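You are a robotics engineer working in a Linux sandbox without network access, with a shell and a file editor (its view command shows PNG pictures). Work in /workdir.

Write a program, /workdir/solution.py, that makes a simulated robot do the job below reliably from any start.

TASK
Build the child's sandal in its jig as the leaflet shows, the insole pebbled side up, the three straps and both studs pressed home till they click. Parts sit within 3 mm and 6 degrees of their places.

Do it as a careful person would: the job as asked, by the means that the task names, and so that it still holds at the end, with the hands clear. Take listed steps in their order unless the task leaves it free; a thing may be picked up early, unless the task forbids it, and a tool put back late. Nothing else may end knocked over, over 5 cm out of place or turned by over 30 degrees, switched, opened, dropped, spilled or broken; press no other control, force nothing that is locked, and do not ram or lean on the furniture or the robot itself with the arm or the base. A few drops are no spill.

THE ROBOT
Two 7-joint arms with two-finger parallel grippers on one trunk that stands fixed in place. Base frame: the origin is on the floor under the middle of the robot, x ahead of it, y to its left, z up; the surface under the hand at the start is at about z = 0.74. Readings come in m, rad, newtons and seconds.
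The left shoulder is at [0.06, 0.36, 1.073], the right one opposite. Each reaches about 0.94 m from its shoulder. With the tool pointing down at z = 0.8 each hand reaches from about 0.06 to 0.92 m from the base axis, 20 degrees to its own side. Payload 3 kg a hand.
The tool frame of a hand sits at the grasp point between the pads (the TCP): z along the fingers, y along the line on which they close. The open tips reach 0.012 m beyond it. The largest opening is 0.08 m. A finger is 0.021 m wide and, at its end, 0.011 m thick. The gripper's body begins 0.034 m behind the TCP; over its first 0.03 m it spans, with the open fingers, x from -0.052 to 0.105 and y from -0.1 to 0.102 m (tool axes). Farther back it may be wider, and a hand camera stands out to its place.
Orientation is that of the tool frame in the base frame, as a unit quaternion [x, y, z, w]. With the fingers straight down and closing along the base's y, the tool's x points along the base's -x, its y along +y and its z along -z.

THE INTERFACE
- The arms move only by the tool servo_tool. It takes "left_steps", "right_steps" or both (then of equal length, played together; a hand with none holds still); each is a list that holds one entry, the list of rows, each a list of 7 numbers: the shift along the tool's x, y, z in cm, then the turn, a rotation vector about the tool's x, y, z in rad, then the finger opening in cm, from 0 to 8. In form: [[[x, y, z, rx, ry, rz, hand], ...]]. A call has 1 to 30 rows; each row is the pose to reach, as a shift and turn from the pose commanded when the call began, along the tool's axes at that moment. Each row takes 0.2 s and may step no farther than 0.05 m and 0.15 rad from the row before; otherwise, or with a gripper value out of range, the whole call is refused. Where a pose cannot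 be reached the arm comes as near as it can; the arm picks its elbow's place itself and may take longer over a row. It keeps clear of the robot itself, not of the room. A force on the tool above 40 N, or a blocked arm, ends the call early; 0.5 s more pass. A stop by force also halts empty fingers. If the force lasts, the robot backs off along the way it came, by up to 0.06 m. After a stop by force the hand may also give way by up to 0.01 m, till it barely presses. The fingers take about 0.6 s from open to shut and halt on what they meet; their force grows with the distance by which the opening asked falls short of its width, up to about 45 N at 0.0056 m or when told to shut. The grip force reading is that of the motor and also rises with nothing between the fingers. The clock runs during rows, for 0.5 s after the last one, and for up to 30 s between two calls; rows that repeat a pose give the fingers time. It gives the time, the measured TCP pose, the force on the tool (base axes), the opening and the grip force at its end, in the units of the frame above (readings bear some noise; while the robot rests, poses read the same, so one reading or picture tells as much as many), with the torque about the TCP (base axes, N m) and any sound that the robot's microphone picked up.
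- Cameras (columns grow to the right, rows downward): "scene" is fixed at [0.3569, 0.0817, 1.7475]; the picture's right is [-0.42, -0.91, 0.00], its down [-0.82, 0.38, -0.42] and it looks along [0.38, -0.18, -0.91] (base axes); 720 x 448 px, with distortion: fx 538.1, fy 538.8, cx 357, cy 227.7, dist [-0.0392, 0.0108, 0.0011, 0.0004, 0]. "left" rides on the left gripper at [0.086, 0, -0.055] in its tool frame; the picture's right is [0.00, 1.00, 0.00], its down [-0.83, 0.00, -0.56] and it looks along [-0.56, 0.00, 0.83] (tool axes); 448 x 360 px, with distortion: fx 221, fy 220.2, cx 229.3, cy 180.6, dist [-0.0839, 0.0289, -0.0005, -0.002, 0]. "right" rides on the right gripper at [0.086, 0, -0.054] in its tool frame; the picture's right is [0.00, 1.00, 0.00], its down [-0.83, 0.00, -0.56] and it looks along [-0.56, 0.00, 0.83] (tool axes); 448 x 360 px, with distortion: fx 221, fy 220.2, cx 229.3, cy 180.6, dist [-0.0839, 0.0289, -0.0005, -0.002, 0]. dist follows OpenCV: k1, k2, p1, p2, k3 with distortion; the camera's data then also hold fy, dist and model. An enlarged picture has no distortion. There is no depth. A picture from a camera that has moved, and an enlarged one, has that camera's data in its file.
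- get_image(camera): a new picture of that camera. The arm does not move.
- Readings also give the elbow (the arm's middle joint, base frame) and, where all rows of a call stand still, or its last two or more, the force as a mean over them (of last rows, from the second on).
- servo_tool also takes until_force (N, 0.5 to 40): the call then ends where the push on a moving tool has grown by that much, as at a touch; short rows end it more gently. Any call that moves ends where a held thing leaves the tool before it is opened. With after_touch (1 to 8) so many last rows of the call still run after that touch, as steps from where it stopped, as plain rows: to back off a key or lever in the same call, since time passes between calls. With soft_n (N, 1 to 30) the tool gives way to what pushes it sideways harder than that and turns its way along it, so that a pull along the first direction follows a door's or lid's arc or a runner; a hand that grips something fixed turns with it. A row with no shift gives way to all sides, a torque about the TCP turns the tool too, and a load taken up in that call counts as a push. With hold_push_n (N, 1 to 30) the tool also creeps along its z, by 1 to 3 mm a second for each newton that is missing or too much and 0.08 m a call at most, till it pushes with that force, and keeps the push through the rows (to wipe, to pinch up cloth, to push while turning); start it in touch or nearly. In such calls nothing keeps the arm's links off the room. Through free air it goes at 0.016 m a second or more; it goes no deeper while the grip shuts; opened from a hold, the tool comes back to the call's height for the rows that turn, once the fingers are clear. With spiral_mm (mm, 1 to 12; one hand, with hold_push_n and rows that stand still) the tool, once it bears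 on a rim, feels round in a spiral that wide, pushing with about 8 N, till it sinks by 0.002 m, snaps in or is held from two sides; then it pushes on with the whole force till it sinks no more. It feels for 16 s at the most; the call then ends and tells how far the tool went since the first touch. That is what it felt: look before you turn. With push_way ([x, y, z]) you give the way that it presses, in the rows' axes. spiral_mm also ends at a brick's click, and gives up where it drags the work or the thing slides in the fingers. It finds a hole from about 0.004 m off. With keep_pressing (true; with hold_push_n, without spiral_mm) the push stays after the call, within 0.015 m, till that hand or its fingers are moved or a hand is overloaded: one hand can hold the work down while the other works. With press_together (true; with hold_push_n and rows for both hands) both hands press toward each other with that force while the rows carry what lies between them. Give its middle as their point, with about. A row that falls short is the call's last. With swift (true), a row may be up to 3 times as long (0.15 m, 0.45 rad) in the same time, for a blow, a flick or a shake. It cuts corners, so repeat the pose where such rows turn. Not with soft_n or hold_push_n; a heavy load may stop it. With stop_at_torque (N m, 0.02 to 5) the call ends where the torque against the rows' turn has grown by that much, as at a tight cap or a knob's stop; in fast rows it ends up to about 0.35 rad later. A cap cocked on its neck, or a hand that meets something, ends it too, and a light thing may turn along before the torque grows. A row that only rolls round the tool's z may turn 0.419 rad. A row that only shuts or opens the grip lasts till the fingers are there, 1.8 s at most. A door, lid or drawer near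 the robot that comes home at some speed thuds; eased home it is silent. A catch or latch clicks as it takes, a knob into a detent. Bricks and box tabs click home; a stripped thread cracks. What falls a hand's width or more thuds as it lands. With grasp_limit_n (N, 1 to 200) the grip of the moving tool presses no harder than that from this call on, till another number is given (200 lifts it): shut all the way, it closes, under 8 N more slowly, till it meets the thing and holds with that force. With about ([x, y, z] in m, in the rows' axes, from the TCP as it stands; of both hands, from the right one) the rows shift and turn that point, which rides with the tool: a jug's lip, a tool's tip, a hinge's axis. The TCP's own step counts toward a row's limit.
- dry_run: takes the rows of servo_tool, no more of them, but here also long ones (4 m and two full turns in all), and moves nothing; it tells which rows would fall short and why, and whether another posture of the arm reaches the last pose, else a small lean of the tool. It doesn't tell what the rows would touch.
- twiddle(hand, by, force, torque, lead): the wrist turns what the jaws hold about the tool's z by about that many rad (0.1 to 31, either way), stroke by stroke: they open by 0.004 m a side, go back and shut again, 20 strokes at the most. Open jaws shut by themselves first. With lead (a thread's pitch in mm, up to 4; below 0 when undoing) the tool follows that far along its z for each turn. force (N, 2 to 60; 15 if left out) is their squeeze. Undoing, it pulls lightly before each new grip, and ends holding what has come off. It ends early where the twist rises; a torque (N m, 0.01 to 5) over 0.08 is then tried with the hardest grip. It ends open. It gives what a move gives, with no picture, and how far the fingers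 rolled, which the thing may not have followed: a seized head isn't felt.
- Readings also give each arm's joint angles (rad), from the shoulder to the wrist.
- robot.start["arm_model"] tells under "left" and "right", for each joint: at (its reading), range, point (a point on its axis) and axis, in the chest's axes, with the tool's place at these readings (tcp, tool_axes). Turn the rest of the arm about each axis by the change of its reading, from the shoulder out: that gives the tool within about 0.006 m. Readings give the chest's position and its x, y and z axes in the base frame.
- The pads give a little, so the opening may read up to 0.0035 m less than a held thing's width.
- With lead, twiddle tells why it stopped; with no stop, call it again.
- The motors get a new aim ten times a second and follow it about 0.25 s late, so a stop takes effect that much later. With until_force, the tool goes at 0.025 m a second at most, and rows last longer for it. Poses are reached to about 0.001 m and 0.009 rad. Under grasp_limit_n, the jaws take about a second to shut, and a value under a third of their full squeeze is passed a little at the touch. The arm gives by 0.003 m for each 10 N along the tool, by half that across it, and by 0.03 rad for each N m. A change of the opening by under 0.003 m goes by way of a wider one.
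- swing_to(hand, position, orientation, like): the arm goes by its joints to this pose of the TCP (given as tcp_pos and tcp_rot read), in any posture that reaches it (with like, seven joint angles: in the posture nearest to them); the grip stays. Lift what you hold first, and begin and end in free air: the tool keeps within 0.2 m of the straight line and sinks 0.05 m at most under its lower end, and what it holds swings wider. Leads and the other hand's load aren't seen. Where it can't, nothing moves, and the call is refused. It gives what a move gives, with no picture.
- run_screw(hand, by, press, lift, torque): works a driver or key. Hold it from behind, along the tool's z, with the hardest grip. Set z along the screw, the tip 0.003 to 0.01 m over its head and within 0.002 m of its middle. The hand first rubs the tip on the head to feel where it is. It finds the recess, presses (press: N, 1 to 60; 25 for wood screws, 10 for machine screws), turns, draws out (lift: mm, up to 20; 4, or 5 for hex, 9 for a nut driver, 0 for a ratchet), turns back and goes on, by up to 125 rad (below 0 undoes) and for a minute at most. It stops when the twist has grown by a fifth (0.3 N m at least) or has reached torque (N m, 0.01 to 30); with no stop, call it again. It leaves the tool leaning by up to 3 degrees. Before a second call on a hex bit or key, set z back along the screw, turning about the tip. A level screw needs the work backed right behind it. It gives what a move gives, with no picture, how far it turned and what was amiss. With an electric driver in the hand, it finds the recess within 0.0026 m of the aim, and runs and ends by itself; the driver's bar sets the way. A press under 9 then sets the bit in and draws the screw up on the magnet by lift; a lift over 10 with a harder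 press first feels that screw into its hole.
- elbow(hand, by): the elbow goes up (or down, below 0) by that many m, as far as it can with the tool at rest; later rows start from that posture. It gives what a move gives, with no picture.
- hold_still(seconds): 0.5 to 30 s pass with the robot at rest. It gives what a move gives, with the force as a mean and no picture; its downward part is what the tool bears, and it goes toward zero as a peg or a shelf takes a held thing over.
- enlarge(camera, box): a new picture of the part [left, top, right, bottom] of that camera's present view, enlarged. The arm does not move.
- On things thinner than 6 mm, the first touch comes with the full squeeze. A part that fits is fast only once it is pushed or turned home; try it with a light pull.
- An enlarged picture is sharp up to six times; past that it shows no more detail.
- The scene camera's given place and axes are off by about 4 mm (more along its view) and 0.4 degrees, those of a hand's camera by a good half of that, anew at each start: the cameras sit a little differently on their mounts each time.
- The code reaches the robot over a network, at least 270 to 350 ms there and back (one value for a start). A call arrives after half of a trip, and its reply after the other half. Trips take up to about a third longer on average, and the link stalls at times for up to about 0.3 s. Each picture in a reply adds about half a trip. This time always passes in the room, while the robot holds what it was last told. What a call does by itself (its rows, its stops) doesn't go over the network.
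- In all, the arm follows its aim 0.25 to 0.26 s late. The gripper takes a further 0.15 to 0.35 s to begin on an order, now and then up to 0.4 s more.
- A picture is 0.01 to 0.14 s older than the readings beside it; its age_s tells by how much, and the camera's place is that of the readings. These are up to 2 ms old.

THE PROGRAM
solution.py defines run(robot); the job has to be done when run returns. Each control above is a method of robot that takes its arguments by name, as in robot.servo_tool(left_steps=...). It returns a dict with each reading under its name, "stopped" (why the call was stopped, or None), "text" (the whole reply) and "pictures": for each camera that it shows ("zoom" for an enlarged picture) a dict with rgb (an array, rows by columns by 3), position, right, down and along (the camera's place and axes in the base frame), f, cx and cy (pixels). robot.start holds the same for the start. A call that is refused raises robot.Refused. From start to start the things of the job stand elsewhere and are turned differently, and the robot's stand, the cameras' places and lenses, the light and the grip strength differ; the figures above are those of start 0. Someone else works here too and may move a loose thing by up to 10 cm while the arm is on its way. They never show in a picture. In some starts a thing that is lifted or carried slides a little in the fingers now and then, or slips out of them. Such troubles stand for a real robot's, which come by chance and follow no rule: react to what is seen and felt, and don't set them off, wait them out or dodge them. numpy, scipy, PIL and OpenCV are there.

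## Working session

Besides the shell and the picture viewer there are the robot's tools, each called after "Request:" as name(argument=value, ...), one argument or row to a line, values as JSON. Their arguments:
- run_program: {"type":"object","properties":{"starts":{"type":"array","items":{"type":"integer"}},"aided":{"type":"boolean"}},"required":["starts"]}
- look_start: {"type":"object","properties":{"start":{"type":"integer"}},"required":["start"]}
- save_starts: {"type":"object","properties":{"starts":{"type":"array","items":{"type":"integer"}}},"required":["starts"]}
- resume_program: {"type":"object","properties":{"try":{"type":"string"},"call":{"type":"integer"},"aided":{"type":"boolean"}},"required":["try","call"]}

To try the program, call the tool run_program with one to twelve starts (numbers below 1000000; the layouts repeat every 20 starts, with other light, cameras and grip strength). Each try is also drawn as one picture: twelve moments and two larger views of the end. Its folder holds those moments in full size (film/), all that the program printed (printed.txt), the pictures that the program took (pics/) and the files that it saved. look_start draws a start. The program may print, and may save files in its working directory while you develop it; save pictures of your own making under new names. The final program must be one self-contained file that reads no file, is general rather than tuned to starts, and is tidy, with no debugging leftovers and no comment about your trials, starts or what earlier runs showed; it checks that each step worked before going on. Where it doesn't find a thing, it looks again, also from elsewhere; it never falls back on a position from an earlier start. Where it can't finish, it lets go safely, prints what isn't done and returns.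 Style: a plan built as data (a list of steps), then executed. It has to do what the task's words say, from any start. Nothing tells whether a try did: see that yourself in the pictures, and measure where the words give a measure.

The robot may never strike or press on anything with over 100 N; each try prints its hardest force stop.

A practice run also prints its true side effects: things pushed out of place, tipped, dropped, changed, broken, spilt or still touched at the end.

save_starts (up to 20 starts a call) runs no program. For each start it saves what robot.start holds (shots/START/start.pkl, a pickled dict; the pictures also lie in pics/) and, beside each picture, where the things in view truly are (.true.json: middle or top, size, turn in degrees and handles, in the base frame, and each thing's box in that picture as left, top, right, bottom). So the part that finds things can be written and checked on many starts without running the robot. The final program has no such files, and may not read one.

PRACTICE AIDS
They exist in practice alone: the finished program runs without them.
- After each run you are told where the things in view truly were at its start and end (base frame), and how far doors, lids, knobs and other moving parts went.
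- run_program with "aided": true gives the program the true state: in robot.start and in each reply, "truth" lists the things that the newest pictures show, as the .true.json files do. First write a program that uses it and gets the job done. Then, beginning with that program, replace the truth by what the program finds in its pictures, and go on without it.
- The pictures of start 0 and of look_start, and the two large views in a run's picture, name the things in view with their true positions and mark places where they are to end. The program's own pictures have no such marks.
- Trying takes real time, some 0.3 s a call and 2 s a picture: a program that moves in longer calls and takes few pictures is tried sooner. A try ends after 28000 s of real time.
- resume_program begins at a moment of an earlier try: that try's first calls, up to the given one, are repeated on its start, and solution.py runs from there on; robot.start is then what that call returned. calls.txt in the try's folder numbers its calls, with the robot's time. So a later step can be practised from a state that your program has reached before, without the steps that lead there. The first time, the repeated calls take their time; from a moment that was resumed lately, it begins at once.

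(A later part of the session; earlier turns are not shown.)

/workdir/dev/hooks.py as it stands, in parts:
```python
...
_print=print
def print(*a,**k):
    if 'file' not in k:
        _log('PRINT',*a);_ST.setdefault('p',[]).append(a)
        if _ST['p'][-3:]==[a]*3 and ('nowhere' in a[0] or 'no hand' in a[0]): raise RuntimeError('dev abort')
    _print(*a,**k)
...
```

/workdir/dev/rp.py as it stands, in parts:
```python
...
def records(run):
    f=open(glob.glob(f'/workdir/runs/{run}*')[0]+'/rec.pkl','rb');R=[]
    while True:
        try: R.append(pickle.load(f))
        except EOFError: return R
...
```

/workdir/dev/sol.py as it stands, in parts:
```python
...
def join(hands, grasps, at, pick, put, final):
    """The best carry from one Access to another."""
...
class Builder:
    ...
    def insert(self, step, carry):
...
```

```bash
cd /workdir && cat src/70_building.py; cat dev/t3.py dev/t5.py dev/lg.sh dev/rp.py
```

```text
# ---------------------------------------------------------------- building

@dataclass
class Seat:
    """How a part goes in. It meets the mouth `entry` above its place and is guided over the next
    `lead_in`. It may be let go `proud` above its place, or is pushed till it `clicks`."""
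    entry: float
    lead_in: float = 0.0
    proud: float = 1.0
    clicks: bool = False


@dataclass
class Fitting:
    """A step that sets a part on a base; `place` is its pose there."""
    part: str
    base: str
    place: np.ndarray
    seat: Seat


@dataclass
class Check:
    """A step that makes sure that some parts are still in their places."""
    parts: tuple


@dataclass
class Load:
    """A part in the fingers: its pose in the tool frame, the grasp, and where it was taken from."""
    name: str
    held: np.ndarray
    grasp: Grasp
    source: np.ndarray

    @property
    def kind(self):
        return KINDS[self.name]


SQUEEZE, BLOCKED, SEATING, CLICKING = 40, 4.5, 9.0, 30.0
GIVE_ALONG, GIVE_ACROSS = 0.3, 0.15
ATTEMPTS = 9
UNTURNED, TURNED = (3, 3, 3, 0.005, 0.005, 0.005), (3, 3, 3, 3, 3, 3)
LEVEL_REST, ON_SIDE = np.eye(4), turn(Y, 90)
RESTS = {"heel strap": (turn(Y, -45), ON_SIDE), "shank": (LEVEL_REST, turn(X, 90)),
         **dict.fromkeys(("ring", "core", "toe strap", "instep strap", "pink stud", "yellow stud"),
                         (LEVEL_REST, ON_SIDE))}
PRESS_POINTS = {
    "sole": [(-70, 0, BED), (70, -3, BED)],
    "cushion": [(0, 0, INSERT)], "shank": [(-14, 0, INSERT), (14, 0, INSERT)],
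    "ring": [(0, 0, INSERT)], "core": [(0, 0, INSERT)],
    "insole": [(-60, 0, 7.2), (0, 3, 7.2), (60, -2, 7.2)],
    "toe strap": [(0, 0, POST_FOOT["toe strap"] + 7)],
    "instep strap": [(0, 0, POST_FOOT["instep strap"] + 7)],
    "heel strap": [(0, 31, 36.4), (0, -31, 36.4)],
    "pink stud": [(0, 0, 13)], "yellow stud": [(0, 0, 13)],
}


class Builder:
    """Carries out steps, checking each."""

    def __init__(self, robot):
        self.bench = Bench(robot)
        self.done, self.clicks = {}, dict.fromkeys(PARTS, 0)

    def goal(self, step):
        return self.bench.places[step.base] @ step.place

    # ------------------------------------------------------------ taking and letting go

    def pick(self, name, carry):
        bench, hand, kind = self.bench, carry.hand, KINDS[name]
        at, width = bench.places[name], carry.grasp.width
        target = at @ carry.grasp.tool
        across = (target @ turn(X, -carry.grasp.skew))[:3, 1]
        upward = unit(Z - across[2] * across)
        bench.travel(hand, target)
        hand.set_fingers(width + 2 * PICK_GAP)
        view = hand.look(bench.centre(name), kind.mesh.radius + 14)
        fit = refine(kind, at, [view], bench.shapes(name), SLIDING)
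        distance, turned = mismatch(kind, fit.pose, at)
        if fit.grades[0] is not None and (fit.grade < LIKELY or distance > 1.8 or turned > 4):
            raise Trouble(f"the {name} has moved")
        bench.snags += [target, target @ turn(Z, 180)]
        if abs(across[2]) > 0.03:
            hand.move(pose(upward * (hand.aim - target)[2, 3] / upward[2]) @ target)
        if hand.feel(pose(12 * upward) @ target, 8, step=5) or hand.feel(target, 5, step=1.5):
            if (hand.tool - target)[2, 3] > 2:
                raise Trouble(f"the fingers met something by the {name}")
            hand.move(shift(z=0.4) @ hand.aim)
        hand.set_fingers(0, grasp_limit_n=SQUEEZE)
        if not carry.grasp.holds(hand.opening):
            hand.set_fingers(width + 2 * PICK_GAP)
            raise Trouble(f"the fingers did not close on the {name}")
        del bench.snags[-2:]
        hand.load = Load(name, inv(hand.tool) @ bench.places.pop(name), carry.grasp, at)
        hand.move(shift(z=15) @ hand.aim, step=4)

    def check_load(self, hand):
        """Measures how the part sits in the fingers. One camera tells little about depth, so of
        the poses along its line of sight this takes the one nearest to a slide straight down."""
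        load, kind = hand.load, hand.load.kind
        if not load.grasp.holds(hand.opening):
            raise Trouble(f"the {load.name} slipped out of the fingers")
        view = hand.look(apply(hand.tool @ load.held, kind.mesh.centre), kind.mesh.radius + 14)
        at = view.tool @ load.held
        fit = best_of(*(refine(kind, shift(z=-slide) @ at, [view], (), UNTURNED, FINE)
                        for slide in (0, 3.5, 7)))
        turned = refine(kind, fit.pose, [view], (), TURNED, COARSE[1:] if fit.grade < SURE else FINE)
        self.note("hold", fit.grade, turned.grade, mismatch(kind, turned.pose, at)[1])
        fit = turned if turned.grade > fit.grade + 0.05 else fit
        if fit.grade < LIKELY:
            raise Trouble(f"the {load.name} is not as it should be in the fingers")
        grip = apply(load.grasp.tool, 8 * Z)
        moved, ray = apply(fit.pose, grip) - apply(at, grip), unit(apply(at, grip) - view.eye)
        weights = ray * (2, 2, 0.15)
        depth = -(weights @ moved) / (weights @ ray + (kind.mesh.radius / 70) ** 2)
        load.held = inv(view.tool) @ pose(depth * ray) @ fit.pose
        load.held[1, 3] -= apply(load.held, grip)[1]

    def aim_load(self, hand, goal, proud):
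        """The tool's pose that puts the load at its goal, and how far above that it must let go."""
        load = hand.load
        access = Access([hand], self.bench.relief(), [Grasp(inv(load.held), load.grasp.width)],
                        goal @ load.kind.twins(), -1.5, proud + 1.5)
        cost = access.cost.ravel() + 3 * (np.arange(access.cost.size) > 0)
        if not np.isfinite(cost.min()):
            raise Trouble(f"the {load.name} has slid too far in the fingers")
        return access.tools[cost.argmin(), 0], access.lift[cost.argmin(), 0]

    def bring(self, hand, goal, seat):
        """Carries the load to just above the mouth of its place. Gives what aim_load gives."""
        self.bench.travel(hand, goal @ inv(hand.load.held))
        self.check_load(hand)
        tool, lift = self.aim_load(hand, goal, seat.proud)
        if np.linalg.norm(rotvec(tool @ inv(hand.aim))) > 0.06:
            self.bench.travel(hand, tool)
        if hand.feel(shift(z=max(seat.entry, lift) + 7) @ tool, 8, step=5):
            raise Trouble(f"the {hand.load.name} met something on its way down")
        self.check_load(hand)
        return self.aim_load(hand, tool @ hand.load.held, seat.proud)

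    def release(self, hand, at):
        """Takes the push off the load, opens just wide enough and rises."""
        give = hand.force * (GIVE_ACROSS, GIVE_ACROSS, GIVE_ALONG) * (hand.force[2] > 2)
        hand.move(pose(give + 0.5 * Z) @ hand.aim, step=2)
        load, hand.load = hand.load, None
        self.bench.places[load.name] = at
        hand.set_fingers(max(hand.opening + 3.2, load.grasp.width + (2 if load.kind.flips else 4)))
        hand.move(shift(z=20) @ hand.aim, step=4)

    def set_down(self, hand, tool):
        """Lowers the load till it stands on something, and leaves it there."""
        if not hand.feel(shift(z=4) @ tool, 6, step=3):
            hand.feel(shift(z=-2) @ tool, 3.5)
        self.release(hand, hand.tool @ hand.load.held)

    def make_safe(self):
        """Puts back what a hand still holds, or notes where a part was lost."""
        bench = self.bench
        for hand in bench.hands:
            for _ in range(3):
                load = hand.load
                if load and hand.opening < max(load.grasp.width - 8, 0.8):
                    height = hand.tool[2, 3] - (load.source @ load.grasp.tool)[2, 3]
                    bench.places[load.name], hand.load = shift(z=-height) @ hand.tool @ load.held, None
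                elif load:
                    try:
                        bench.travel(hand, load.source @ load.grasp.tool)
                        self.set_down(hand, load.source @ load.grasp.tool)
                    except Trouble as trouble:
                        print(f"While putting the {load.name} back, {trouble}.")

    # ------------------------------------------------------------ setting parts in

    def way_in(self, hand, seat):
        """The direction in which a blocked part has to move: with the push of a lead-in, or else
        away from the side on which it bears."""
        force, torque, load = hand.force, hand.torque, hand.load
        if seat.lead_in:
            return unit(force * (1, 1, 0))
        at = hand.tool @ load.held
        lever = apply(at, load.kind.mesh.centre) - hand.tool[:3, 3]
        bearing = np.cross(Z, torque - np.cross(lever, force))
        sides = bearing @ at[:3, :3] / np.ptp(load.kind.mesh.points, axis=0)
        return -unit(at[:3, :2] @ sides[:2] * (1, 1, 0))

    def find_mouth(self, hand, tool, seat, lift):
        """Feels for the way in, till the part is past the lead-in. Tells whether it got there."""
        aside, height = np.zeros(3), max(seat.entry, lift) + 1.5
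        inside = max(seat.entry - seat.lead_in - 1.6, lift + 1.4)
        for _ in range(28):
            hand.move(pose(aside + height * Z) @ tool, step=1.5)
            reached = (hand.tool - tool)[2, 3]
            self.note("mouth", height, reached, aside[:2], (hand.tool - tool)[:2, 3], hand.force, hand.torque)
            if reached < inside:
                return True
            if hand.force[2] > BLOCKED * (2 if seat.lead_in else 1):
                aside, height = 0.8 * aside + 0.65 * self.way_in(hand, seat), reached + 0.7
            else:
                aside, height = aside + 0.6 * GIVE_ACROSS * hand.force * (1, 1, 0), max(height - 2.2, lift)
        return False

    def push(self, hand, name, seat, depth):
        """Presses down by that depth and a little more, giving way to the sides. Stops at a firm
        push; for a part that has yet to click, at a hard one."""
        bottom = hand.tool[2, 3] - depth - (2 if seat.clicks else 0.6)
        for _ in range(14):
            limit = CLICKING if seat.clicks and not self.clicks[name] else SEATING
            if hand.tool[2, 3] < bottom or hand.force[2] > limit:
                break
            down = min(2.5, hand.tool[2, 3] - bottom + 0.5, 0.5 + GIVE_ALONG * (limit - hand.force[2]))
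            heard = hand.clicks
            hand.move(pose(0.6 * GIVE_ACROSS * hand.force * (1, 1, 0) - down * Z) @ hand.aim, step=0.8)
            self.clicks[name] += hand.clicks - heard
            self.note("push", hand.tool[2, 3] - bottom, hand.force, hand.torque, self.clicks[name])

    def insert(self, step, carry):
        hand, seat = carry.hand, step.seat
        tool, lift = self.bring(hand, carry.goal, seat)
        heard = hand.clicks
        inside = self.find_mouth(hand, tool, seat, lift)
        self.clicks[step.part] = hand.clicks - heard
        if seat.clicks and not inside:
            raise Trouble(f"the {step.part} found no way in")
        if inside and lift > 1 and not seat.clicks:
            hand.feel(shift(z=lift - 0.8) @ tool, 3)
        elif inside:
            self.push(hand, step.part, seat, (hand.tool - tool)[2, 3] - lift)
        self.release(hand, tool @ hand.load.held)

    def press(self, step):
        """Coaxes a part that is nearly in place: shut fingers draw it over and press it down."""
        bench, name, kind = self.bench, step.part, KINDS[step.part]
        at, goal = bench.places[name], self.goal(step)
        if kind.flips and at[2, 2] < 0:
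            at = at @ kind.twins()[-1]
        points = np.array(PRESS_POINTS[name])
        point = points[np.argmax(apply(at, points)[:, 2] - apply(goal, points)[:, 2])]
        taps = pinches((0, 0, 0), [turn(Z, azimuth) for azimuth in range(0, 360, 45)], 0, {0: 0})
        access = Access(bench.hands, bench.relief(name), taps, pose(apply(at, point))[None], 0, 1.5)
        if not np.isfinite(access.best.min()):
            raise Trouble(f"no finger can get at the {name}")
        number, tap = np.unravel_index(access.best.argmin(), access.best.shape)
        hand, tool = bench.hands[number], access.tools[0, tap]
        bench.travel(hand, tool)
        hand.set_fingers(0)
        if hand.feel(shift(z=10) @ tool, 6, step=5):
            raise Trouble(f"the fingers met something above the {name}")
        hand.feel(shift(z=-3) @ tool, 3.5)
        astray = apply(goal, kind.mesh.centre) - apply(at, kind.mesh.centre)
        if not step.seat.clicks:
            hand.move(shift(z=-1) @ hand.aim, pose(astray * (1.2, 1.2, 0) - 1.5 * Z) @ hand.aim, step=0.8)
        self.push(hand, name, step.seat, 3 + abs(astray[2]))
        hand.move(shift(z=25) @ hand.aim, step=4)

    # ------------------------------------------------------------ steps

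    def resting_poses(self, name):
        """Poses on free, flat patches of the bench where a part can be left for a while."""
        bench, kind = self.bench, KINDS[name]
        relief, room = bench.relief(), int(kind.mesh.radius) + 18
        highest = relief.grown(room)
        lowest = cv2.erode(relief.maps[0], np.ones((2 * room - 24,) * 2, np.uint8))
        jig, spots = bench.places["jig"], []
        grid = np.stack(np.meshgrid(np.arange(room - 190, 121, 10), np.arange(-440, 441, 10), [0]), -1)
        grid = apply(jig, grid.reshape(-1, 3))
        cells = tuple((grid[:, :2] - Relief.CORNER).astype(int).T)
        grid[:, 2] = highest[cells]
        free = (highest[cells] - lowest[cells] < 1.5) & (grid[:, 2] < TABLE + BOARD + 2)
        crowding = relief.grown(room + 45)[cells] - grid[:, 2]
        ease = np.hypot(grid[:, 0] - 540, (np.abs(grid[:, 1]) - 200) / 2) + 2 * crowding
        for spot in grid[free][np.argsort(ease[free])]:
            if len(spots) < 3 and all(np.linalg.norm(spot - other) > 130 for other in spots):
                spots.append(spot)
        poses = []
        for spot, rest in itertools.product(spots, RESTS.get(name, (LEVEL_REST,))):
            swing = 360 if rest is not LEVEL_REST else 360 // kind.turns if kind.turns else 1
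            for yaw in range(0, swing, 45):
                at = turn(Z, yaw) @ rest @ pose(-kind.mesh.centre)
                poses.append(pose(spot - apply(at, kind.mesh.points)[:, 2].min() * Z) @ at)
        return poses

    def plan(self, step):
        """The part to move next and its carry: the step's own part, or one that is in the way."""
        bench, name = self.bench, step.part

        def carry_without(*others):
            return plan_carry(bench.hands, bench.relief(name, *others), name, bench.places[name],
                              self.goal(step), step.seat.proud, lambda: self.resting_poses(name))

        carry = carry_without()
        if carry:
            return name, carry
        gaps = {other: np.linalg.norm(bench.centre(other) - bench.centre(name))
                for other in PARTS if other in bench.places and other not in (name, *self.done)}
        for other in sorted(gaps, key=gaps.get)[:3]:
            if carry_without(other):
                bench.examine(other)
                rests = [at for at in self.resting_poses(other)
                         if np.linalg.norm(at[:3, 3] - bench.centre(name)) > 150]
                carry = plan_removal(bench.hands, bench.relief(other), other, bench.places[other], rests)
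                if carry:
                    return other, carry
        raise Trouble(f"no hand can take the {name} to its place")

    def offset(self, step):
        """Measures a part and its base. Gives how far the part is from its place. As it cannot
        sink into its base, a little of that is put down to the measurement."""
        bench, kind = self.bench, KINDS[step.part]
        bench.examine(step.part)
        if mismatch(kind, bench.places[step.part], self.goal(step))[0] < 12 and step.base != "jig":
            fit = refine(KINDS[step.base], bench.places[step.base], bench.views[step.part],
                         bench.shapes(step.base), (1, 1, 0.01, 0.005, 0.005, 0.1), FINE[1:])
            if fit.grade > LIKELY:
                bench.places[step.base] = fit.pose
        at, goal = bench.places[step.part], self.goal(step)
        sunk = np.clip((apply(goal, kind.mesh.centre) - apply(at, kind.mesh.centre))[2], 0, 3)
        return mismatch(kind, shift(z=sunk) @ at, goal)

    def settle(self, step):
        """Notes a part as done: level and at its height, but where it was measured to the sides."""
        at, goal, kind = self.bench.places[step.part], self.goal(step), KINDS[step.part]
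        twins = goal @ kind.twins()
        twin = twins[np.linalg.norm(rotvec(at @ inv(twins)), axis=1).argmin()]
        aside = (apply(at, kind.mesh.centre) - apply(goal, kind.mesh.centre)) * (1, 1, 0)
        spin = rotvec(at @ inv(twin)) * Z * bool(kind.turns)
        self.bench.places[step.part] = nudge(goal, np.r_[aside, spin], apply(goal, kind.mesh.centre))
        self.done[step.part] = step

    def fit(self, step):
        presses = 0
        for _ in range(ATTEMPTS):
            try:
                distance, turned = self.offset(step)
                fast = self.clicks[step.part] or not step.seat.clicks or presses > 1
                if distance < 2.0 and turned < 4 and fast:
                    self.settle(step)
                    return
                if distance < step.seat.entry + 1.5 and turned < 30 and presses < 2:
                    presses += 1
                    self.press(step)
                    continue
                name, carry = self.plan(step)
                self.pick(name, carry)
                presses = 0
                if carry.final:
                    self.insert(step, carry)
                else:
                    self.set_down(carry.hand, self.bring(carry.hand, carry.goal, Seat(0))[0])
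            except Trouble as trouble:
                print(f"{step.part}: {trouble}; looking again.")
                self.make_safe()
        raise Trouble(f"the {step.part} would not go in")

    def check(self, step):
        bench = self.bench
        views = bench.look_twice(bench.centre("sole") + 10 * Z, 115, distance=230)
        for name in step.parts:
            kind, at, others = KINDS[name], bench.places[name], bench.shapes(name)
            fit = fit_at_rest(kind, at, views, others, FINE)
            self.note("check", name, fit.grades, mismatch(kind, fit.pose, at))
            distance, turned = mismatch(kind, fit.pose, self.goal(self.done[name]))
            if fit.grade < LIKELY or distance > 2.2 or turned > 5:
                self.fit(self.done.pop(name))

    def note(self, *what):
        pass
from load import *
def world(s):
    T=truth(s);W={}
    for n,k in KINDS.items():
        t=T.get(NAMES.get(n,'sandal leaflet' if n=='leaflet' else n))
        if not t: continue
        m=k.mesh;c=(m.points.min(0)+m.points.max(0))/2
        R=turn(Z,t['yaw']+90)@(turn(Y,-t['tilt']) if n=='heel strap' else np.eye(4))
        W[n]=pose(1000*np.array(t['centre']))@R@pose(-c)
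        if not t['tilt'] and n not in('heel strap',):
            z=apply(W[n],m.points)[:,2].min();sup=min((740,748,756,758),key=lambda v:abs(v-z));W[n]=shift(z=sup-z)@W[n]
    return W
def builder(s):
    d=pickle.load(open(f'/workdir/shots/{s}/start.pkl','rb'));B=Builder(types.SimpleNamespace(start=d));B.bench.places=world(s);B.bench.examine=lambda n:None
    return B
def do(B,st):
    out=[];b=B.bench
    for _ in range(5):
        t=time.time()
        try: n,c=B.plan(st)
        except Trouble: out.append('!!FAIL');break
        g=c.grasp;low=apply(g.tool,finger_points(g.width,0))[:,2].min()
        out.append(f"{'' if n==st.part else n+':'}{c.hand.side[0]}w{g.width:.0f} {angle((b.places[n]@g.tool)[:3,2],-Z):.0f}/{angle((c.goal@g.tool)[:3,2],-Z):.0f} z{low:.0f}"+('' if c.final else f' STAGE t{angle(c.goal[:3,2],Z):.0f}')+(f' {time.time()-t:.0f}s' if time.time()-t>4 else ''))
        b.places[n]=c.goal
        if c.final: break
    b.places[st.part]=B.goal(st);B.done[st.part]=st
    return st.part[:5]+' '+','.join(out)
if __name__=='__main__':
  print({n:len(g) for n,g in GRASPS.items()})
  for s in map(int,sys.argv[1:]):
    B=builder(s);r=[do(B,st) for st in PLAN if isinstance(st,Fitting)]
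    print(s,' | '.join(x for x in r if s==2 or ' 0/0' not in x or ',' in x),flush=True)
from t3 import *
s=int(sys.argv[1]);name=sys.argv[2]
B=builder(s);b=B.bench
for st in PLAN:
    if isinstance(st,Fitting):
        if st.part==name: break
        b.places[st.part]=B.goal(st);B.done[st.part]=st
for n,a in b.places.items(): print(n,desc(n,a))
rel=b.relief(name);gs=GRASPS[name];tw=KINDS[name].twins()
pick=Access(b.hands,rel,gs,b.places[name]@tw,PICK_GAP);put=Access(b.hands,rel,gs,B.goal(st)@tw,0,st.seat.proud)
print('pick',np.isfinite(pick.best).sum(1),'put',np.isfinite(put.best).sum(1))
for h in (0,1):
  for k in np.argsort(pick.best[h])[:6]: print(h,gs[k].width,np.round(gs[k].tool[:3,2],2),pick.best[h,k],put.best[h,k])
#!/bin/bash
# lg.sh run [pattern to drop]
for d in /workdir/runs/$1*; do echo "== $(basename $d)"; grep -v -E -e '\] sight' -e 'measure.*True' -e "${2:-zzzz}" $d/dev.txt | sed 's/\.,/,/g; s/\.\]/]/g; s/^\[\([0-9]*\) [0-9]*s\]/\1/' | cut -c1-${3:-170}; done
import sys,pickle,cv2,os,glob,numpy as np
sys.path.insert(0,'/workdir');sys.path.insert(0,'/workdir/dev')
def records(run):
    f=open(glob.glob(f'/workdir/runs/{run}*')[0]+'/rec.pkl','rb');R=[]
    while True:
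        try: R.append(pickle.load(f))
        except EOFError: return R
def unpack(r):
    r=dict(r);r['pictures']={k:{**p,'rgb':cv2.imdecode(p['rgb'],1)} for k,p in r['pictures'].items()};return r
class End(BaseException): pass
class Replay:
    class Refused(Exception): pass
    def __init__(s,run,upto=10**9):
        s.R=records(run);s.start=unpack(s.R[0][2]);s.k=0;s.upto=upto
    def __getattr__(s,name):
        def call(**kw):
            s.k+=1
            if s.k>=len(s.R) or s.k>s.upto: raise End('end')
            n,a,r=s.R[s.k]
            if n!=name: raise End(f'diverged at {s.k}: {name} vs {n}')
            if isinstance(r,str): raise s.Refused(r)
            return unpack(r)
        return call
def views(run,errs=None):
    import load as L
    R=records(run);st=unpack(R[0][2]);cams={h:L.Camera(st['pictures'][h],L.toolof(st,h),80) for h in L.HANDS};V={}
    if errs is None:
        import re
        for l in open(glob.glob(f'/workdir/runs/{run}*')[0]+'/dev.txt'):
            if '] jig (' in l: errs=[np.array(eval(x)) for x in re.findall(r'\[[-0-9.,]+\]',l)[-2:]]
    for h,e in zip(L.HANDS,errs or []): cams[h].error=L.nudge(np.eye(4),np.r_[e[:3],np.array(e[3:])/1000],np.zeros(3))
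    for h in L.HANDS:
        cams[h].mounts+=[L.inv(L.toolof(r,h))@L.camera_pose(r['pictures'][h]) for n,a,r in R if not isinstance(r,str) and h in r['pictures'] and h+'_tcp_pos' in r]
    for k,(n,a,r) in enumerate(R[1:],1):
        if isinstance(r,str): continue
        st.update(r)
        if n=='enlarge':
            h=a['camera'];V[k]=L.View(cams[h],unpack(r)['pictures']['zoom'],L.toolof(st,h),1000*st[h+'_opening'])
    try:
        n0,_,pl=pickle.load(open(glob.glob(f'/workdir/runs/{run}*')[0]+'/meas.pkl','rb'))
        n0=int([l for l in open(glob.glob(f'/workdir/runs/{run}*')[0]+'/dev.txt') if '] jig (' in l][0][1:].split()[0])
        for h in L.HANDS: cams[h].balance([v for k,v in V.items() if 6<k<=n0 and v.camera is cams[h]],L.apply(pl['jig'],L.BARE_PLATE))
    except Exception as e: print('no balance',e)
    return V,cams
def measures(run):
    """(call, name, pose, ok, views, others) of each logged measure"""
    import load as L,re
    d=glob.glob(f'/workdir/runs/{run}*')[0];V,c=views(run);M=[]
    f=open(d+'/meas.pkl','rb')
    while True:
        try: M.append(pickle.load(f))
        except EOFError: break
    logs=[m for m in (re.match(r'\[(\d+) \d+s\] measure (.*) (True|False) ',l) for l in open(d+'/dev.txt')) if m]
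    for i,((n0,name,places),m) in enumerate(zip(M,logs)):
        n=int(m[1]);after=M[i+1][2].get(name) if i+1<len(M) else None
        yield n,name,places[name],m[3]=='True',[V[j] for j in V if n0<j<=n],[(L.KINDS[k].mesh,a) for k,a in places.items() if k!=name],places
```

```bash
cd /workdir && ls runs | tail -12; dev/lg.sh 021 'mouth\|push\|hold\|load shift\|felt' 150 | grep -v -E 'mouth|push|hold |load shift|felt|offset|check ' | awk '/== .*_7$|== .*start7/{p=1} /^==/{print} p' | head -90
```

```text
019_start6
020_start6
021_start0
021_start1
021_start10
021_start11
021_start13
021_start14
021_start3
021_start6
021_start7
021_start8
== 021_start0
== 021_start1
== 021_start10
== 021_start11
== 021_start13
== 021_start14
== 021_start3
== 021_start6
== 021_start7
== 021_start7
36 jig (664.9,65.0,752.0) y0.1 t0.0 leaflet (979.3,86.0,872.5) y5.9 t0.0 [-0.9,1.8,6.8,0.1,-1.4,0.7] [1.2,-1.8,-0.8,-0.6,0.8,4.9] 21.80
53 boards (671.0,-152.1,744.0) y2.7 t0.0 (664.5,290.0,744.0) y5.8 t0.0 26.53
57 plan sole left final w58.3 tilt 0/0 0.22
64 picked sole 58.50
90 DONE sole
95 plan cushion right final w30 tilt 11/11 0.46
102 picked cushion 28.90
121 DONE cushion
125 plan shank right final w16 tilt 10/10 0.39
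132 picked shank 14.80
151 DONE shank
155 plan ring right final w31.1 tilt 0/0 1.06
162 picked ring 29.80
173 STOP stopped in row 2 (right hand): the force on the tool passed its limit at 40 N (the readings are from after the stop); the commanded pose is n
180 DONE ring
184 plan core left final w17 tilt 0/0 0.99
192 picked core 15.30
194 STOP stopped (left hand): the held thing left the tool; the commanded pose is now the measured one
194 PRINT core: the left hand was stopped (stopped (left hand): the held thing left the tool; the commanded pose is now the measured one); looking aga
200 measure core False (594.2,66.4,759.5) y30.1 t0.5 [-1, -1] 4.75
204 measure core False (594.2,66.4,759.5) y30.1 t0.5 [-1, -1] 5.40
212 PRINT core: no hand can take the core to its place; looking again.
216 PRINT core: no hand can take the core to its place; looking again.
220 PRINT core: no hand can take the core to its place; looking again.
220 ace")
<run_path>.Trouble: no hand can take the core to its place

During handling of the above exception, another exception occurred:

Traceback (most recent call last):
  File "solution.py", line 1840, in run
    try: _run(_Rec(robot,save))
         ~~~~^^^^^^^^^^^^^^^^^^
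  File "solution.py", line 1754, in run
    builder.fit(step)
    ~~~~~~~~~~~^^^^^^
  File "solution.py", line 1805, in new
    t=_tm.process_time();r=old(*a,**k)
                           ~~~^^^^^^^^
  File "solution.py", line 1704, in fit
    print(f"{step.part}: {trouble}; looking again.")
    ~~~~~^^^^^^^^^^^^^^^^^^^^^^^^^^^^^^^^^^^^^^^^^^^
  File "solution.py", line 1835, in print
    if _ST['p'][-3:]==[a]*3 and ('nowhere' in a[0] or 'no hand' in a[0]): raise RuntimeError('dev abort')
                                                                          ^^^^^^^^^^^^^^^^^^^^^^^^^^^^^^^
RuntimeError: dev abort

220 END real 576.47 cpu 118.33
== 021_start8
== 021_start8
36 jig (565.6,-35.5,751.9) y0.1 t0.0 leaflet (851.9,0.1,872.5) y-0.9 t0.0 [-1,0,-6.3,-0.9,-1.8,0.9] [1.6,1.1,-1.9,-2.6,0.1,0.7] 21.13
64 boards (565.1,-255.0,744.0) y-0.0 t0.0 (565.2,185.0,744.0) y0.0 t0.0 49.82
68 plan sole left final w58.3 tilt 0/0 0.17
76 picked sole 58.50
99 DONE sole
104 plan cushion right final w30 tilt 1/0 0.61
111 picked cushion 28.80
122 STOP stopped in row 2 (right hand): the force on the tool passed its limit at 40 N (the readings are from after the stop); the commanded pose is n
129 DONE cushion
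133 plan shank right final w56 tilt 0/0 0.28
140 picked shank 54.80
141 STOP stopped in row 3 (right hand): the held thing left the tool; the commanded pose is now the measured one
141 PRINT shank: the right hand was stopped (stopped in row 3 (right hand): the held thing left the tool; the commanded pose is now the measured one);
146 plan shank right final w56 tilt 0/0 0.38
153 picked shank 55.00
173 DONE shank
177 plan ring right final w31.1 tilt 19/20 1.26
184 picked ring 29.50
203 DONE ring
207 plan core left final w17 tilt 1/0 1.35
215 picked core 15.60
234 DONE core
242 DONE cushion
246 plan insole left final w50.3 tilt 0/0 0.27
253 picked insole 49.50
272 DONE insole
277 plan toe strap right final w21.0 tilt 0/0 1.05
284 picked toe strap 20.70
298 SOUND heard: snap
311 DONE toe strap
```

```bash
cd /workdir && cat dev/calls.py; grep -E '^\[(16[2-9]|17[0-9]) ' runs/021_start7/dev.txt | cut -c1-200; python dev/calls.py 021_start7 163 176; grep -E '^\[(11[2-9]|12[0-9]) ' runs/021_start8/dev.txt | cut -c1-200; python dev/calls.py 021_start8 113 125
```

```text
from rp import *
from scipy.spatial.transform import Rotation as Ro
R=records(sys.argv[1]);np.set_printoptions(precision=1,suppress=True,linewidth=200)
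for k in range(int(sys.argv[2]),min(len(R),int(sys.argv[3])+1)):
    n,a,r=R[k]
    if isinstance(r,str): print(k,n,'REFUSED',r);continue
    if n=='servo_tool':
        h='left' if 'left_steps' in a else 'right';rows=np.array(a[h+'_steps'][0])
        print(k,f"{r['clock']:.0f}",h[0],len(rows),np.r_[rows[-1,:3]*10,np.degrees(rows[-1,3:6]),rows[-1,6]*10],'->',1000*np.array(r[h+'_tcp_pos']),np.array(r[h+'_ft_force']),round(1000*r[h+'_opening'],1),*[f'{x}={v}' for x,v in a.items() if 'steps' not in x],(r['stopped'] or '')[:18])
    else: print(k,n,a if n!='enlarge' else a['box'])
[162 319s] picked ring 29.80
[166 325s] hold 0.76 0.79 0.81
[166 325s] load shift [-0.1,0.5,-0.8] rot [0.,0.,-0.] open 29.80
[168 328s] hold 0.79 0.81 0.85
[168 328s] load shift [-0.,-0.,0.] rot [0.,0.,-0.] open 29.80
[169 330s] mouth 10.06 10.49 [0.,0.] [-0.,0.2] [-0.1,0.5,-0.4] [-20.,10.,10.]
[170 332s] mouth 8.56 8.29 [-0.,0.] [-0.1,0.2] [-0.1,0.,0.2] [20.,-10.,-30.]
[173 335s] STOP stopped in row 2 (right hand): the force on the tool passed its limit at 40 N (the readings are from after the stop); the commanded pose is now the measured one
163 320 r 1 [ -0.1   0.  -14.7  -0.    0.    0.    0. ] -> [ 570.7 -247.2  798.4] [-0.3  0.9 -0.4] 29.8 
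164 swing_to {'hand': 'right', 'like': [0.657196969187032, 0.7710648742185552, 0.01681772670573652, 1.6466018373572875, -0.014745863418985346, 0.7252632299371266, -0.8949514582717111], 'position': [0.5945901078485025, 0.06593181082837761, 0.8020069796307332], 'orientation': [0.7088655817198569, -0.705342614113459, -0.0010718121659232238, 0.0004847548267038153]}
165 hold_still {'seconds': 0.5}
166 enlarge [141, 187, 314, 326]
167 328 r 3 [ 0.1 -0.5 14.5 -0.  -0.   0.   0. ] -> [595.2  66.2 787.8] [1.1 0.2 0.2] 29.8 until_force=8 
168 enlarge [141, 188, 315, 328]
169 330 r 4 [ 0.  -0.   5.5  0.   0.   0.   0. ] -> [595.   66.  782.4] [-0.1  0.5 -0.4] 29.8 
170 332 r 2 [-0.   0.   1.5  0.   0.   0.   0. ] -> [594.9  66.  780.2] [-0.1  0.   0.2] 29.8 
171 333 r 2 [ 0.  -0.   0.8  0.   0.   0.   0. ] -> [595.   66.  780.2] [-0.4 -0.1  0.2] 29.8 until_force=3 
172 334 r 1 [-0.   0.  -0.5  0.   0.   0.   0. ] -> [595.   66.  780.2] [ 0.4 -0.5 -0.2] 29.8 
173 335 r 2 [-0.   0.  -0.   0.   0.   0.  33.1] -> [596.3  65.  780.4] [ 0.   0.2 -0.2] 32.6 stopped in row 2 (
174 337 r 6 [ -0.    0.  -20.    0.    0.    0.   33.1] -> [597.1  65.4 800.4] [-0.4  0.4  0.1] 32.6 
175 339 r 2 [ -0.    0.1 -36.9   0.    0.    0.   33.1] -> [596.6  64.6 837. ] [-0.1  0.2 -0.1] 32.6 
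176 swing_to {'hand': 'right', 'like': [0.6384299354836596, 0.6214631303918284, 0.014860311711825735, 1.7157069642680327, -0.01209590609956338, 0.8045087035797047, -0.9113733917088753], 'position': [0.5950913924876945, 0.04843479340378475, 0.8680181466061035], 'orientation': [-0.7071067811865475, 0.7071067811865477, 4.3297802811774664e-17, 4.329780281177467e-17]}
[116 263s] hold 0.94 0.88 0.72
[116 263s] load shift [-0.1,-0.1,-0.4] rot [-0.,-0.,-0.] open 28.80
[118 265s] hold 0.86 0.82 0.70
[118 265s] load shift [-0.,0.,0.] rot [-0.,-0.,-0.] open 28.80
[119 268s] mouth 9.80 9.28 [0.,0.] [-0.2,-0.] [-1.1,-0.2,-0.5] [-10.,-10.,10.]
[120 270s] felt 3 at [-0.3,0.3,0.2] [0.1,0.3,-0.6]
[122 272s] STOP stopped in row 2 (right hand): the force on the tool passed its limit at 40 N (the readings are from after the stop); the commanded pose is now the measured one
[129 283s] measure cushion True (610.7,-35.9,763.8) y0.3 t1.8 [0.88, 0.95] 4.15
[129 283s] offset cushion [0.7,1.8] [-0.7,-0.1,0.1] base (565.3,-35.8,763.0) y0.1 t0.0
[129 283s] DONE cushion
113 swing_to {'hand': 'right', 'like': [0.524954594749214, 0.6598554176743714, 0.005127290208293605, 1.8571245808142107, -0.002331582886354356, 0.6223961015678052, -1.044712279349767], 'position': [0.6111600649208998, -0.03662291444428709, 0.8435346161524931], 'orientation': [0.7089811842395184, -0.7052258122053631, -0.0005233810443705249, -0.0014000949604786813]}
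114 hold_still {'seconds': 0.5}
115 263 r 9 [ 0.1  0.1 41.4  0.   0.  -0.   0. ] -> [611.3 -37.1 801.8] [-0.3 -0.6 -0.3] 28.8 until_force=10 
116 enlarge [119, 168, 340, 345]
117 265 r 3 [ 0.1  0.2 14.4  0.   0.   0.   0. ] -> [611.2 -37.6 787.5] [-0.2  0.2 -0.1] 28.8 until_force=8 
118 enlarge [118, 168, 340, 346]
119 268 r 4 [ 0.   0.   5.5 -0.  -0.   0.   0. ] -> [610.8 -36.7 781.7] [-1.1 -0.2 -0.5] 28.8 
120 270 r 5 [ 0.   0.   2.6  0.  -0.  -0.   0. ] -> [610.7 -36.4 779.9] [ 0.1  0.3 -0.6] 28.8 until_force=3 stopped in row 5 (
121 271 r 1 [-0.  -0.  -0.5  0.  -0.  -0.   0. ] -> [610.7 -36.4 779.9] [-0.3 -0.7  0.4] 28.8 
122 272 r 2 [ 0.  0.  0.  0. -0. -0. 32.] -> [610.4 -36.6 780.5] [0.7 0.1 0.9] 38.9 stopped in row 2 (
123 274 r 6 [ -0.1  -0.  -20.    0.   -0.   -0.   32. ] -> [610.4 -36.2 800.6] [0.6 0.4 0.1] 31.8 
124 276 r 2 [ -0.1  -0.  -36.7   0.   -0.   -0.   32. ] -> [610.7 -35.5 837. ] [-0.3  0.4  0.4] 31.8 
125 swing_to {'hand': 'right', 'like': [0.4962344052887182, 0.4913850613429855, 0.004120906996949195, 1.9186483073875007, -0.002806944033955936, 0.7317800269817085, -1.0683485730094073], 'position': [0.610855472808195, -0.05864017792472791, 0.8750913389916679], 'orientation': [-0.7071067811865475, 0.7071067811865477, 4.3297802811774664e-17, 4.329780281177467e-17]}
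```

```bash
cd /workdir && cat > dev/rel.py <<'E'
from rp import *
for d in sorted(glob.glob('/workdir/runs/'+sys.argv[1]+'*')):
    R=records(os.path.basename(d)+'/../'+os.path.basename(d)) if 0 else None
    f=open(d+'/rec.pkl','rb');R=[]
    while True:
        try: R.append(pickle.load(f))
        except EOFError: break
    st=dict(R[0][2]);asked={'left':80,'right':80};out=[]
    for k,(n,a,r) in enumerate(R[1:],1):
        if isinstance(r,str): continue
        if n=='servo_tool':
            h='left' if 'left_steps' in a else 'right';o=a[h+'_steps'][0][-1][6]*10
            if asked[h]==0 and o>0 and o-1000*st[h+'_opening']<6:
                out.append(f"{1000*st[h+'_opening']:.1f}+{o-1000*st[h+'_opening']:.1f}>{1000*r[h+'_opening']-o:+.1f} {r['clock']-st['clock']:.1f}s"+('!' if r['stopped'] else ''))
            asked[h]=o
        st.update(r)
    print(os.path.basename(d),' | '.join(out))
E
cd dev && python rel.py 021; cd ..; python - <<'E'
import sys;sys.path.insert(0,'/workdir/dev')
from rp import *
R=records('021_start8');print(R[122][2]['text'])
E
```

```text
021_start0 58.2+4.1>-0.4 2.1s | 23.1+4.9>+0.3 1.8s | 28.8+3.2>+2.4 1.8s | 14.8+3.2>+3.0 1.8s | 29.8+3.3>-0.5 1.8s | 15.3+3.7>+0.5 1.3s | 49.1+5.2>-0.2 1.7s | 20.1+4.9>+0.1 2.1s | 23.3+4.7>+0.5 1.9s | 65.2+4.6>+0.1 2.0s | 17.7+5.3>-0.3 2.2s | 20.8+5.2>-0.1 2.1s
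021_start1 57.7+4.6>+0.4 2.4s | 28.8+3.2>-0.3 1.7s | 55.0+3.2>-0.2 1.7s | 29.6+3.5>-0.3 1.7s | 15.3+3.7>-0.2 1.7s | 49.3+5.0>+0.1 1.6s | 20.5+4.5>-0.1 2.0s | 23.8+4.2>-0.3 1.8s | 65.2+4.6>+0.4 1.6s | 18.3+4.7>+0.1 1.6s | 21.1+4.9>-0.2 1.6s
021_start10 58.7+3.6>+0.2 2.7s | 29.1+3.2>-0.4 1.9s | 15.2+3.2>-0.4 1.8s | 30.0+3.2>-0.2 1.8s | 15.8+3.2>-0.5 1.8s | 48.4+5.9>+0.3 1.7s | 49.4+4.9>+0.2 1.6s | 20.2+4.8>+0.4 1.6s | 20.4+4.6>+0.5 1.8s | 23.7+4.3>-0.3 2.2s | 65.2+4.6>+0.2 1.6s | 18.0+5.0>-0.1 2.3s | 20.5+5.5>-0.5 1.9s
021_start11 58.3+4.0>+0.1 2.2s | 28.8+3.2>+0.1 1.8s | 54.9+3.2>-0.0 1.8s | 29.5+3.6>+0.1 1.8s | 15.7+3.3>-0.4 1.8s | 49.0+5.3>+3.4 1.4s | 20.4+4.6>+0.4 2.1s | 23.3+4.7>-0.3 2.1s | 64.9+4.9>+0.3 1.6s | 18.0+5.0>+0.2 2.1s | 21.0+5.0>-0.3 2.2s
021_start13 58.7+3.6>+0.2 2.5s | 28.6+3.4>-0.1 1.8s | 14.5+3.5>-0.5 1.8s | 30.0+3.2>-0.2 1.8s | 29.9+3.2>-0.0 1.8s | 15.5+3.5>-0.5 1.8s | 49.1+5.2>-0.2 1.6s | 20.2+4.8>+0.2 2.1s | 23.4+4.6>+0.7 2.2s | 65.3+4.5>+0.5 2.1s | 18.1+4.9>-0.3 1.7s | 20.5+5.5>-0.4 1.9s
021_start14 58.0+4.3>-0.3 1.7s | 29.0+3.2>-0.3 1.8s | 15.0+3.2>-0.3 1.8s | 29.9+3.2>+0.1 1.4s | 15.5+3.5>-0.5 1.8s | 49.5+4.8>+0.1 1.7s | 20.7+4.3>-0.5 1.9s | 23.5+4.5>-0.2 1.5s | 65.1+4.7>-0.4 2.1s | 18.2+4.8>+0.1 2.1s | 20.9+5.1>+0.1 1.7s
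021_start3 58.5+3.8>+0.3 1.8s | 28.9+3.2>-0.3 1.8s | 14.6+3.4>-0.4 1.9s | 29.3+3.8>-0.4 1.7s | 15.3+3.7>+0.2 1.8s | 49.0+5.3>-0.2 1.6s | 20.6+4.4>+0.4 1.5s | 23.2+4.8>+0.5 1.7s | 65.0+4.8>-0.1 1.9s | 17.8+5.2>-0.3 1.6s | 20.1+5.9>+0.3 2.1s
021_start6 58.1+4.2>-0.2 1.6s | 28.8+3.2>-0.4 1.7s | 14.8+3.2>-0.1 1.8s | 29.8+3.3>-0.4 1.7s | 15.6+3.4>-0.4 1.7s | 49.3+5.0>-0.1 1.7s | 20.5+4.5>-0.5 2.0s | 23.7+4.3>-0.1 1.7s | 65.1+4.7>+0.3 1.9s | 18.0+5.0>-0.4 1.7s | 20.8+5.2>-0.5 2.0s
021_start7 58.5+3.8>+0.3 1.7s | 28.9+3.2>-0.1 1.2s | 14.8+3.2>-0.2 1.7s | 29.8+3.3>-0.5 1.4s!
021_start8 57.7+4.6>-0.3 1.8s | 28.8+3.2>+6.9 1.5s! | 55.0+3.2>-0.4 1.7s | 29.5+3.6>+0.4 1.8s | 15.6+3.4>-0.6 1.8s | 49.5+4.8>+0.2 1.6s | 20.7+4.3>-0.2 2.0s | 23.8+4.2>-0.3 1.8s | 3.5+4.3>-0.1 1.6s | 65.4+4.4>+0.1 1.6s | 17.8+5.2>-0.1 1.6s | 21.2+4.8>-0.1 1.6s
clock: 272.4
left_tcp_pos: [0.3799, 0.5504, 0.9998]
left_tcp_rot: [-0.001, 1.0, 0.003, -0.001]
left_ft_force: [0.3, -0.4, -0.4]
left_mean force: [-0.11, 0.18, 0.13]
left_wrist_torque: [0.02, 0.05, -0.01]
left_opening: 0.08
left_grasp_force: 0.1
left_joint angles: [-0.538, -0.443, 0.002, 2.723, -0.005, 0.862, -0.531]
left_elbow: [0.0096, 0.3315, 1.397]
right_tcp_pos: [0.6104, -0.0366, 0.7805]
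right_tcp_rot: [0.709, -0.705, -0.001, 0.001]
right_ft_force: [0.7, 0.1, 0.9]
right_mean force: [-1.08, -0.33, 0.89]
right_wrist_torque: [0.01, 0.0, 0.01]
right_opening: 0.0389
right_grasp_force: 0.0
right_joint angles: [0.456, 0.709, 0.079, 1.841, -0.089, 0.597, -0.988]
right_elbow: [0.2981, -0.2361, 1.2595]
right joints allow a turn about the tool's z of: [3.665, -3.142]
chest position: [0.0, 0.0, 1.073]
chest axes: [[1.0, 0.0, 0.0], [0.0, 1.0, 0.0], [0.0, 0.0, 1.0]]
stops so far: 1, the hardest at 40 N
stopped in row 2 (right hand): the force on the tool passed its limit at 40 N (the readings are from after the stop); the commanded pose is now the measured one
```

```bash
cd /workdir && cat mk.sh && ls dev && cat > dev/x_open.py <<'E'

def _run(robot):
    st=dict(robot.start);h='right'
    def go(o,n=2,dz=0,**k):
        c=st['clock'];r=robot.servo_tool(right_steps=[[[0,0,dz/10,0,0,0,o/10]]*n],**k);st.update(r)
        return f"{o:.1f}->{1000*r['right_opening']:.1f} {r['clock']-c:.2f}s {(r['stopped'] or '')[:10]}"
    for d in (1.5,1.5,3.2,3.2,3.2,4,4,5,5,8,8):
        w=1000*st['right_opening'];_print('held',round(w,1),d,go(w+d),'|',go(0,grasp_limit_n=40))
    for d in (1.5,1.5,3.2,3.2,4,4,5,5):
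        w=1000*st['right_opening'];_print('moving',round(w,1),d,go(w+d,1,-.2),'|',go(w+d,1,.2),'|',go(0,grasp_limit_n=40))
    for d in (1.5,3.2,3.2,4,5):
        w=1000*st['right_opening'];_print('nolimit',round(w,1),d,go(w+d,grasp_limit_n=200),'|',go(0,grasp_limit_n=200))
    go(40)
    for d in (1.5,1.5,3.2,3.2,5,-1.5,-3.2,-5):
        w=1000*st['right_opening'];_print('empty',round(w,1),d,go(w+d))
E
./mk.sh dev dev/x_open.py
```

```text
#!/bin/bash
cd /workdir; cat src/*.py > solution.py; if [ "$1" != final ]; then cat dev/hooks.py >> solution.py; fi; if [ -n "$2" ]; then cat $2 >> solution.py; fi; python3 -c "import solution"
c1.py
c2.py
c3.py
c4.py
c5.pkl
c5.py
c6.py
cal_r.py
calls.py
col.py
col2.py
colours.pkl
corr_l2.npy
corr_r2.npy
e1.py
e2.py
e3.py
e4.py
ed.py
f3.py
f4.py
f4b.py
f5.py
fit.py
g1.py
g2.py
g3.py
g4.py
g5.py
g6.py
g7.py
g8.py
hooks.py
kin.py
lg.sh
lib0.py
load.py
m1.py
m2.py
m3.py
m4.py
m5.py
m6.py
r1.py
r2.py
r3.py
r4.py
rel.py
rp.py
shapes.py
sol.py
sub.py
t1.py
t2.py
t3.py
t4.py
t5.py
v1.py
vw.py
x1.py
x2.py
x3.pkl
x4.pkl
x4b.pkl
```

Request:
resume_program(
  try="021_start8",
  call=110,
  aided=true,
)

```text
start 8: the program ran to its end; ended at 346 s after 65 calls; force stops 0; side effects: none; picture: runs/022_start8/film.png
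truly, at the start (base frame, m): sandal jig middle [0.565, -0.035, 0.751], turned -90.0 degrees; sandal sole middle [0.565, 0.124, 0.769], turned -90.0 degrees; heel ring middle [0.46, -0.345, 0.76], turned -90.0 degrees; heel core middle [0.45, -0.285, 0.76], turned -90.0 degrees; shank middle [0.54, -0.345, 0.76], turned -90.0 degrees; ball cushion middle [0.617, -0.34, 0.76], turned -90.0 degrees; sandal insole middle [0.565, 0.249, 0.762], turned -90.0 degrees; toe strap middle [0.535, -0.434, 0.766], turned 77.0 degrees; instep strap middle [0.593, -0.276, 0.782], turned -3.0 degrees; heel strap middle [0.877, -0.306, 0.752], turned 55.0 degrees; pink stud middle [0.635, -0.399, 0.746], turned -171.0 degrees; yellow stud middle [0.473, -0.418, 0.746], turned -104.0 degrees; sole board middle [0.565, 0.185, 0.749], turned -90.0 degrees; strap board middle [0.565, -0.255, 0.766], turned -90.0 degrees; sandal leaflet middle [0.851, 0.001, 0.873], turned -91.0 degrees
truly, at the end (base frame, m): sandal jig middle [0.565, -0.035, 0.751], turned -90.0 degrees; sandal sole middle [0.565, -0.035, 0.763], turned -90.0 degrees; heel ring middle [0.46, -0.345, 0.76], turned -90.0 degrees; heel core middle [0.45, -0.285, 0.76], turned -90.0 degrees; shank middle [0.54, -0.345, 0.76], turned -90.0 degrees; ball cushion middle [0.617, -0.34, 0.76], turned -90.0 degrees; sandal insole middle [0.565, 0.25, 0.762], turned -90.0 degrees; toe strap middle [0.535, -0.434, 0.766], turned 77.0 degrees; instep strap middle [0.593, -0.276, 0.782], turned -3.0 degrees; heel strap middle [0.877, -0.306, 0.752], turned 55.0 degrees; pink stud middle [0.635, -0.399, 0.746], turned -171.0 degrees; yellow stud middle [0.473, -0.418, 0.746], turned -104.0 degrees; strap board middle [0.565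, -0.255, 0.766], turned -90.0 degrees; yellow-banded insole pair middle [0.444, 0.57, 0.749], turned -177.0 degrees; yellow duster middle [0.551, -0.624, 0.754]; green-banded insole pair middle [0.538, 0.57, 0.749], turned 178.0 degrees
held 28.8 1.5 30.3->30.1 1.70s  | 0.0->29.1 1.60s 
held 29.1 1.5 30.6->30.9 1.80s  | 0.0->29.1 1.40s 
held 29.1 3.2 32.3->31.8 1.70s  | 0.0->28.7 1.60s 
held 28.7 3.2 31.9->31.8 1.70s  | 0.0->28.7 1.60s 
held 28.7 3.2 31.9->32.0 1.70s  | 0.0->28.9 1.40s 
held 28.9 4 32.9->32.8 1.70s  | 0.0->28.9 1.60s 
held 28.9 4 32.9->33.1 1.70s  | 0.0->29.0 1.60s 
held 29.0 5 34.0->33.9 1.40s  | 0.0->28.5 1.70s 
held 28.5 5 33.5->33.6 1.60s  | 0.0->28.9 1.60s 
held 28.9 8 36.9->36.9 1.40s  | 0.0->28.8 1.60s 
held 28.8 8 36.8->37.0 1.60s  | 0.0->28.7 1.60s 
moving 28.7 1.5 30.2->29.9 1.60s  | 30.2->29.9 1.00s  | 0.0->29.0 1.60s 
moving 29.0 1.5 30.5->29.8 1.70s  | 30.5->29.8 1.00s  | 0.0->28.8 1.60s 
moving 28.8 3.2 32.0->31.8 1.50s  | 32.0->31.8 1.00s  | 0.0->28.9 1.60s 
moving 28.9 3.2 32.1->31.8 1.50s  | 32.1->31.8 1.00s  | 0.0->28.6 1.60s 
moving 28.6 4 32.6->32.9 1.50s  | 32.6->32.9 1.10s  | 0.0->29.0 1.60s 
moving 29.0 4 33.0->33.1 1.60s  | 33.0->33.1 1.00s  | 0.0->29.0 1.60s 
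moving 29.0 5 34.0->34.0 1.40s  | 34.0->34.0 1.10s  | 0.0->28.9 1.60s 
moving 28.9 5 33.9->34.1 1.40s  | 33.9->34.1 1.00s  | 0.0->28.7 1.40s 
nolimit 28.7 1.5 30.2->30.3 1.70s  | 0.0->29.1 1.40s 
nolimit 29.1 3.2 32.3->31.7 1.70s  | 0.0->28.9 1.60s 
nolimit 28.9 3.2 32.1->31.9 1.70s  | 0.0->28.7 1.60s 
nolimit 28.7 4 32.7->32.6 1.70s  | 0.0->28.9 1.60s 
nolimit 28.9 5 33.9->34.1 1.60s  | 0.0->29.0 1.60s 
empty 39.9 1.5 41.4->44.1 1.20s 
empty 44.1 1.5 45.6->46.1 1.70s 
empty 46.1 3.2 49.3->48.9 1.20s 
empty 48.9 3.2 52.1->52.1 1.20s 
empty 52.1 5 57.1->57.1 1.60s 
empty 57.1 -1.5 55.6->56.1 1.90s 
empty 56.1 -3.2 52.9->52.8 1.20s 
empty 52.8 -5 47.8->47.9 1.40s
```

```bash
cd /workdir && grep -E '^\[(19[0-9]|2[0-2][0-9]) ' runs/021_start7/dev.txt | cut -c1-200 | head -30; cat dev/v1.py; cd dev; python v1.py 021_start7 210 212; python calls.py 021_start7 191 196
```

```text
[192 374s] picked core 15.30
[194 378s] STOP stopped (left hand): the held thing left the tool; the commanded pose is now the measured one
[194 378s] PRINT core: the left hand was stopped (stopped (left hand): the held thing left the tool; the commanded pose is now the measured one); looking again.
[200 387s] measure core False (594.2,66.4,759.5) y30.1 t0.5 [-1, -1] 4.75
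[204 400s] measure core False (594.2,66.4,759.5) y30.1 t0.5 [-1, -1] 5.40
[208 411s] sight core [('(589.1,-104.8,750.1) y-43.8 t0.0', 0.89)] 1.03
[212 418s] measure core True (589.2,-103.6,751.7) y-42.2 t0.7 [0.8, 0.85] 1.80
[212 418s] PRINT core: no hand can take the core to its place; looking again.
[216 429s] measure core True (589.2,-103.7,751.6) y28.0 t0.0 [0.73, 0.72] 1.90
[216 429s] PRINT core: no hand can take the core to its place; looking again.
[220 440s] measure core True (589.2,-103.7,751.6) y28.1 t0.0 [0.75, 0.75] 2.18
[220 440s] PRINT core: no hand can take the core to its place; looking again.
[220 440s] ace")
[220 440s] END real 576.47 cpu 118.33
from load import *
from rp import *
V,c=views(sys.argv[1]);ks=list(map(int,sys.argv[2:]))
mont([draw(V[k],[]) for k in ks],'../pics/m.png',min(4,len(ks)),.9)
191 372 l 2 [0. 0. 0. 0. 0. 0. 0.] -> [ 557.9 -187.6  768.4] [-0.3  0.4  0.6] 15.3 grasp_limit_n=40 
192 374 l 4 [ -0.1  -0.1 -15.    0.    0.    0.    0. ] -> [ 557.9 -187.9  783.2] [ 0.7 -0.2  0. ] 15.3 
193 375 l 2 [ -0.1  -0.2 -31.8   0.    0.    0.    0. ] -> [ 557.8 -187.5  814.5] [-0.2  0.3 -0.4] 15.3 
194 swing_to {'hand': 'left', 'like': [0.49365607730520805, 0.5960007198956944, 0.010820131807396613, 1.9788667948396612, -0.018373085801849254, 0.5633972154257867, -1.051723940995668], 'position': [0.5941814143710148, 0.06563337766674254, 0.818997718468037], 'orientation': [0.7066323921741005, 0.7075763712801254, 0.0022852936214050826, 0.0010576244240404545]}
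195 379 l 1 [ -0.1   0.1 -17.7   0.    0.   -0.    0. ] -> [593.9  66.1 837.1] [-0.2  0.9  0.3] 0.0 
196 swing_to {'hand': 'left', 'like': [0.47322025540610846, 0.46032550050423443, 0.009185173077886011, 2.0226736967437904, -0.006585897237311318, 0.6584949276846266, -1.0845263556910751], 'position': [0.5938302472375235, 0.0809266762954891, 0.8592245217121326], 'orientation': [0.7071067811865477, 0.7071067811865475, -4.329780281177467e-17, 4.3297802811774664e-17]}
```

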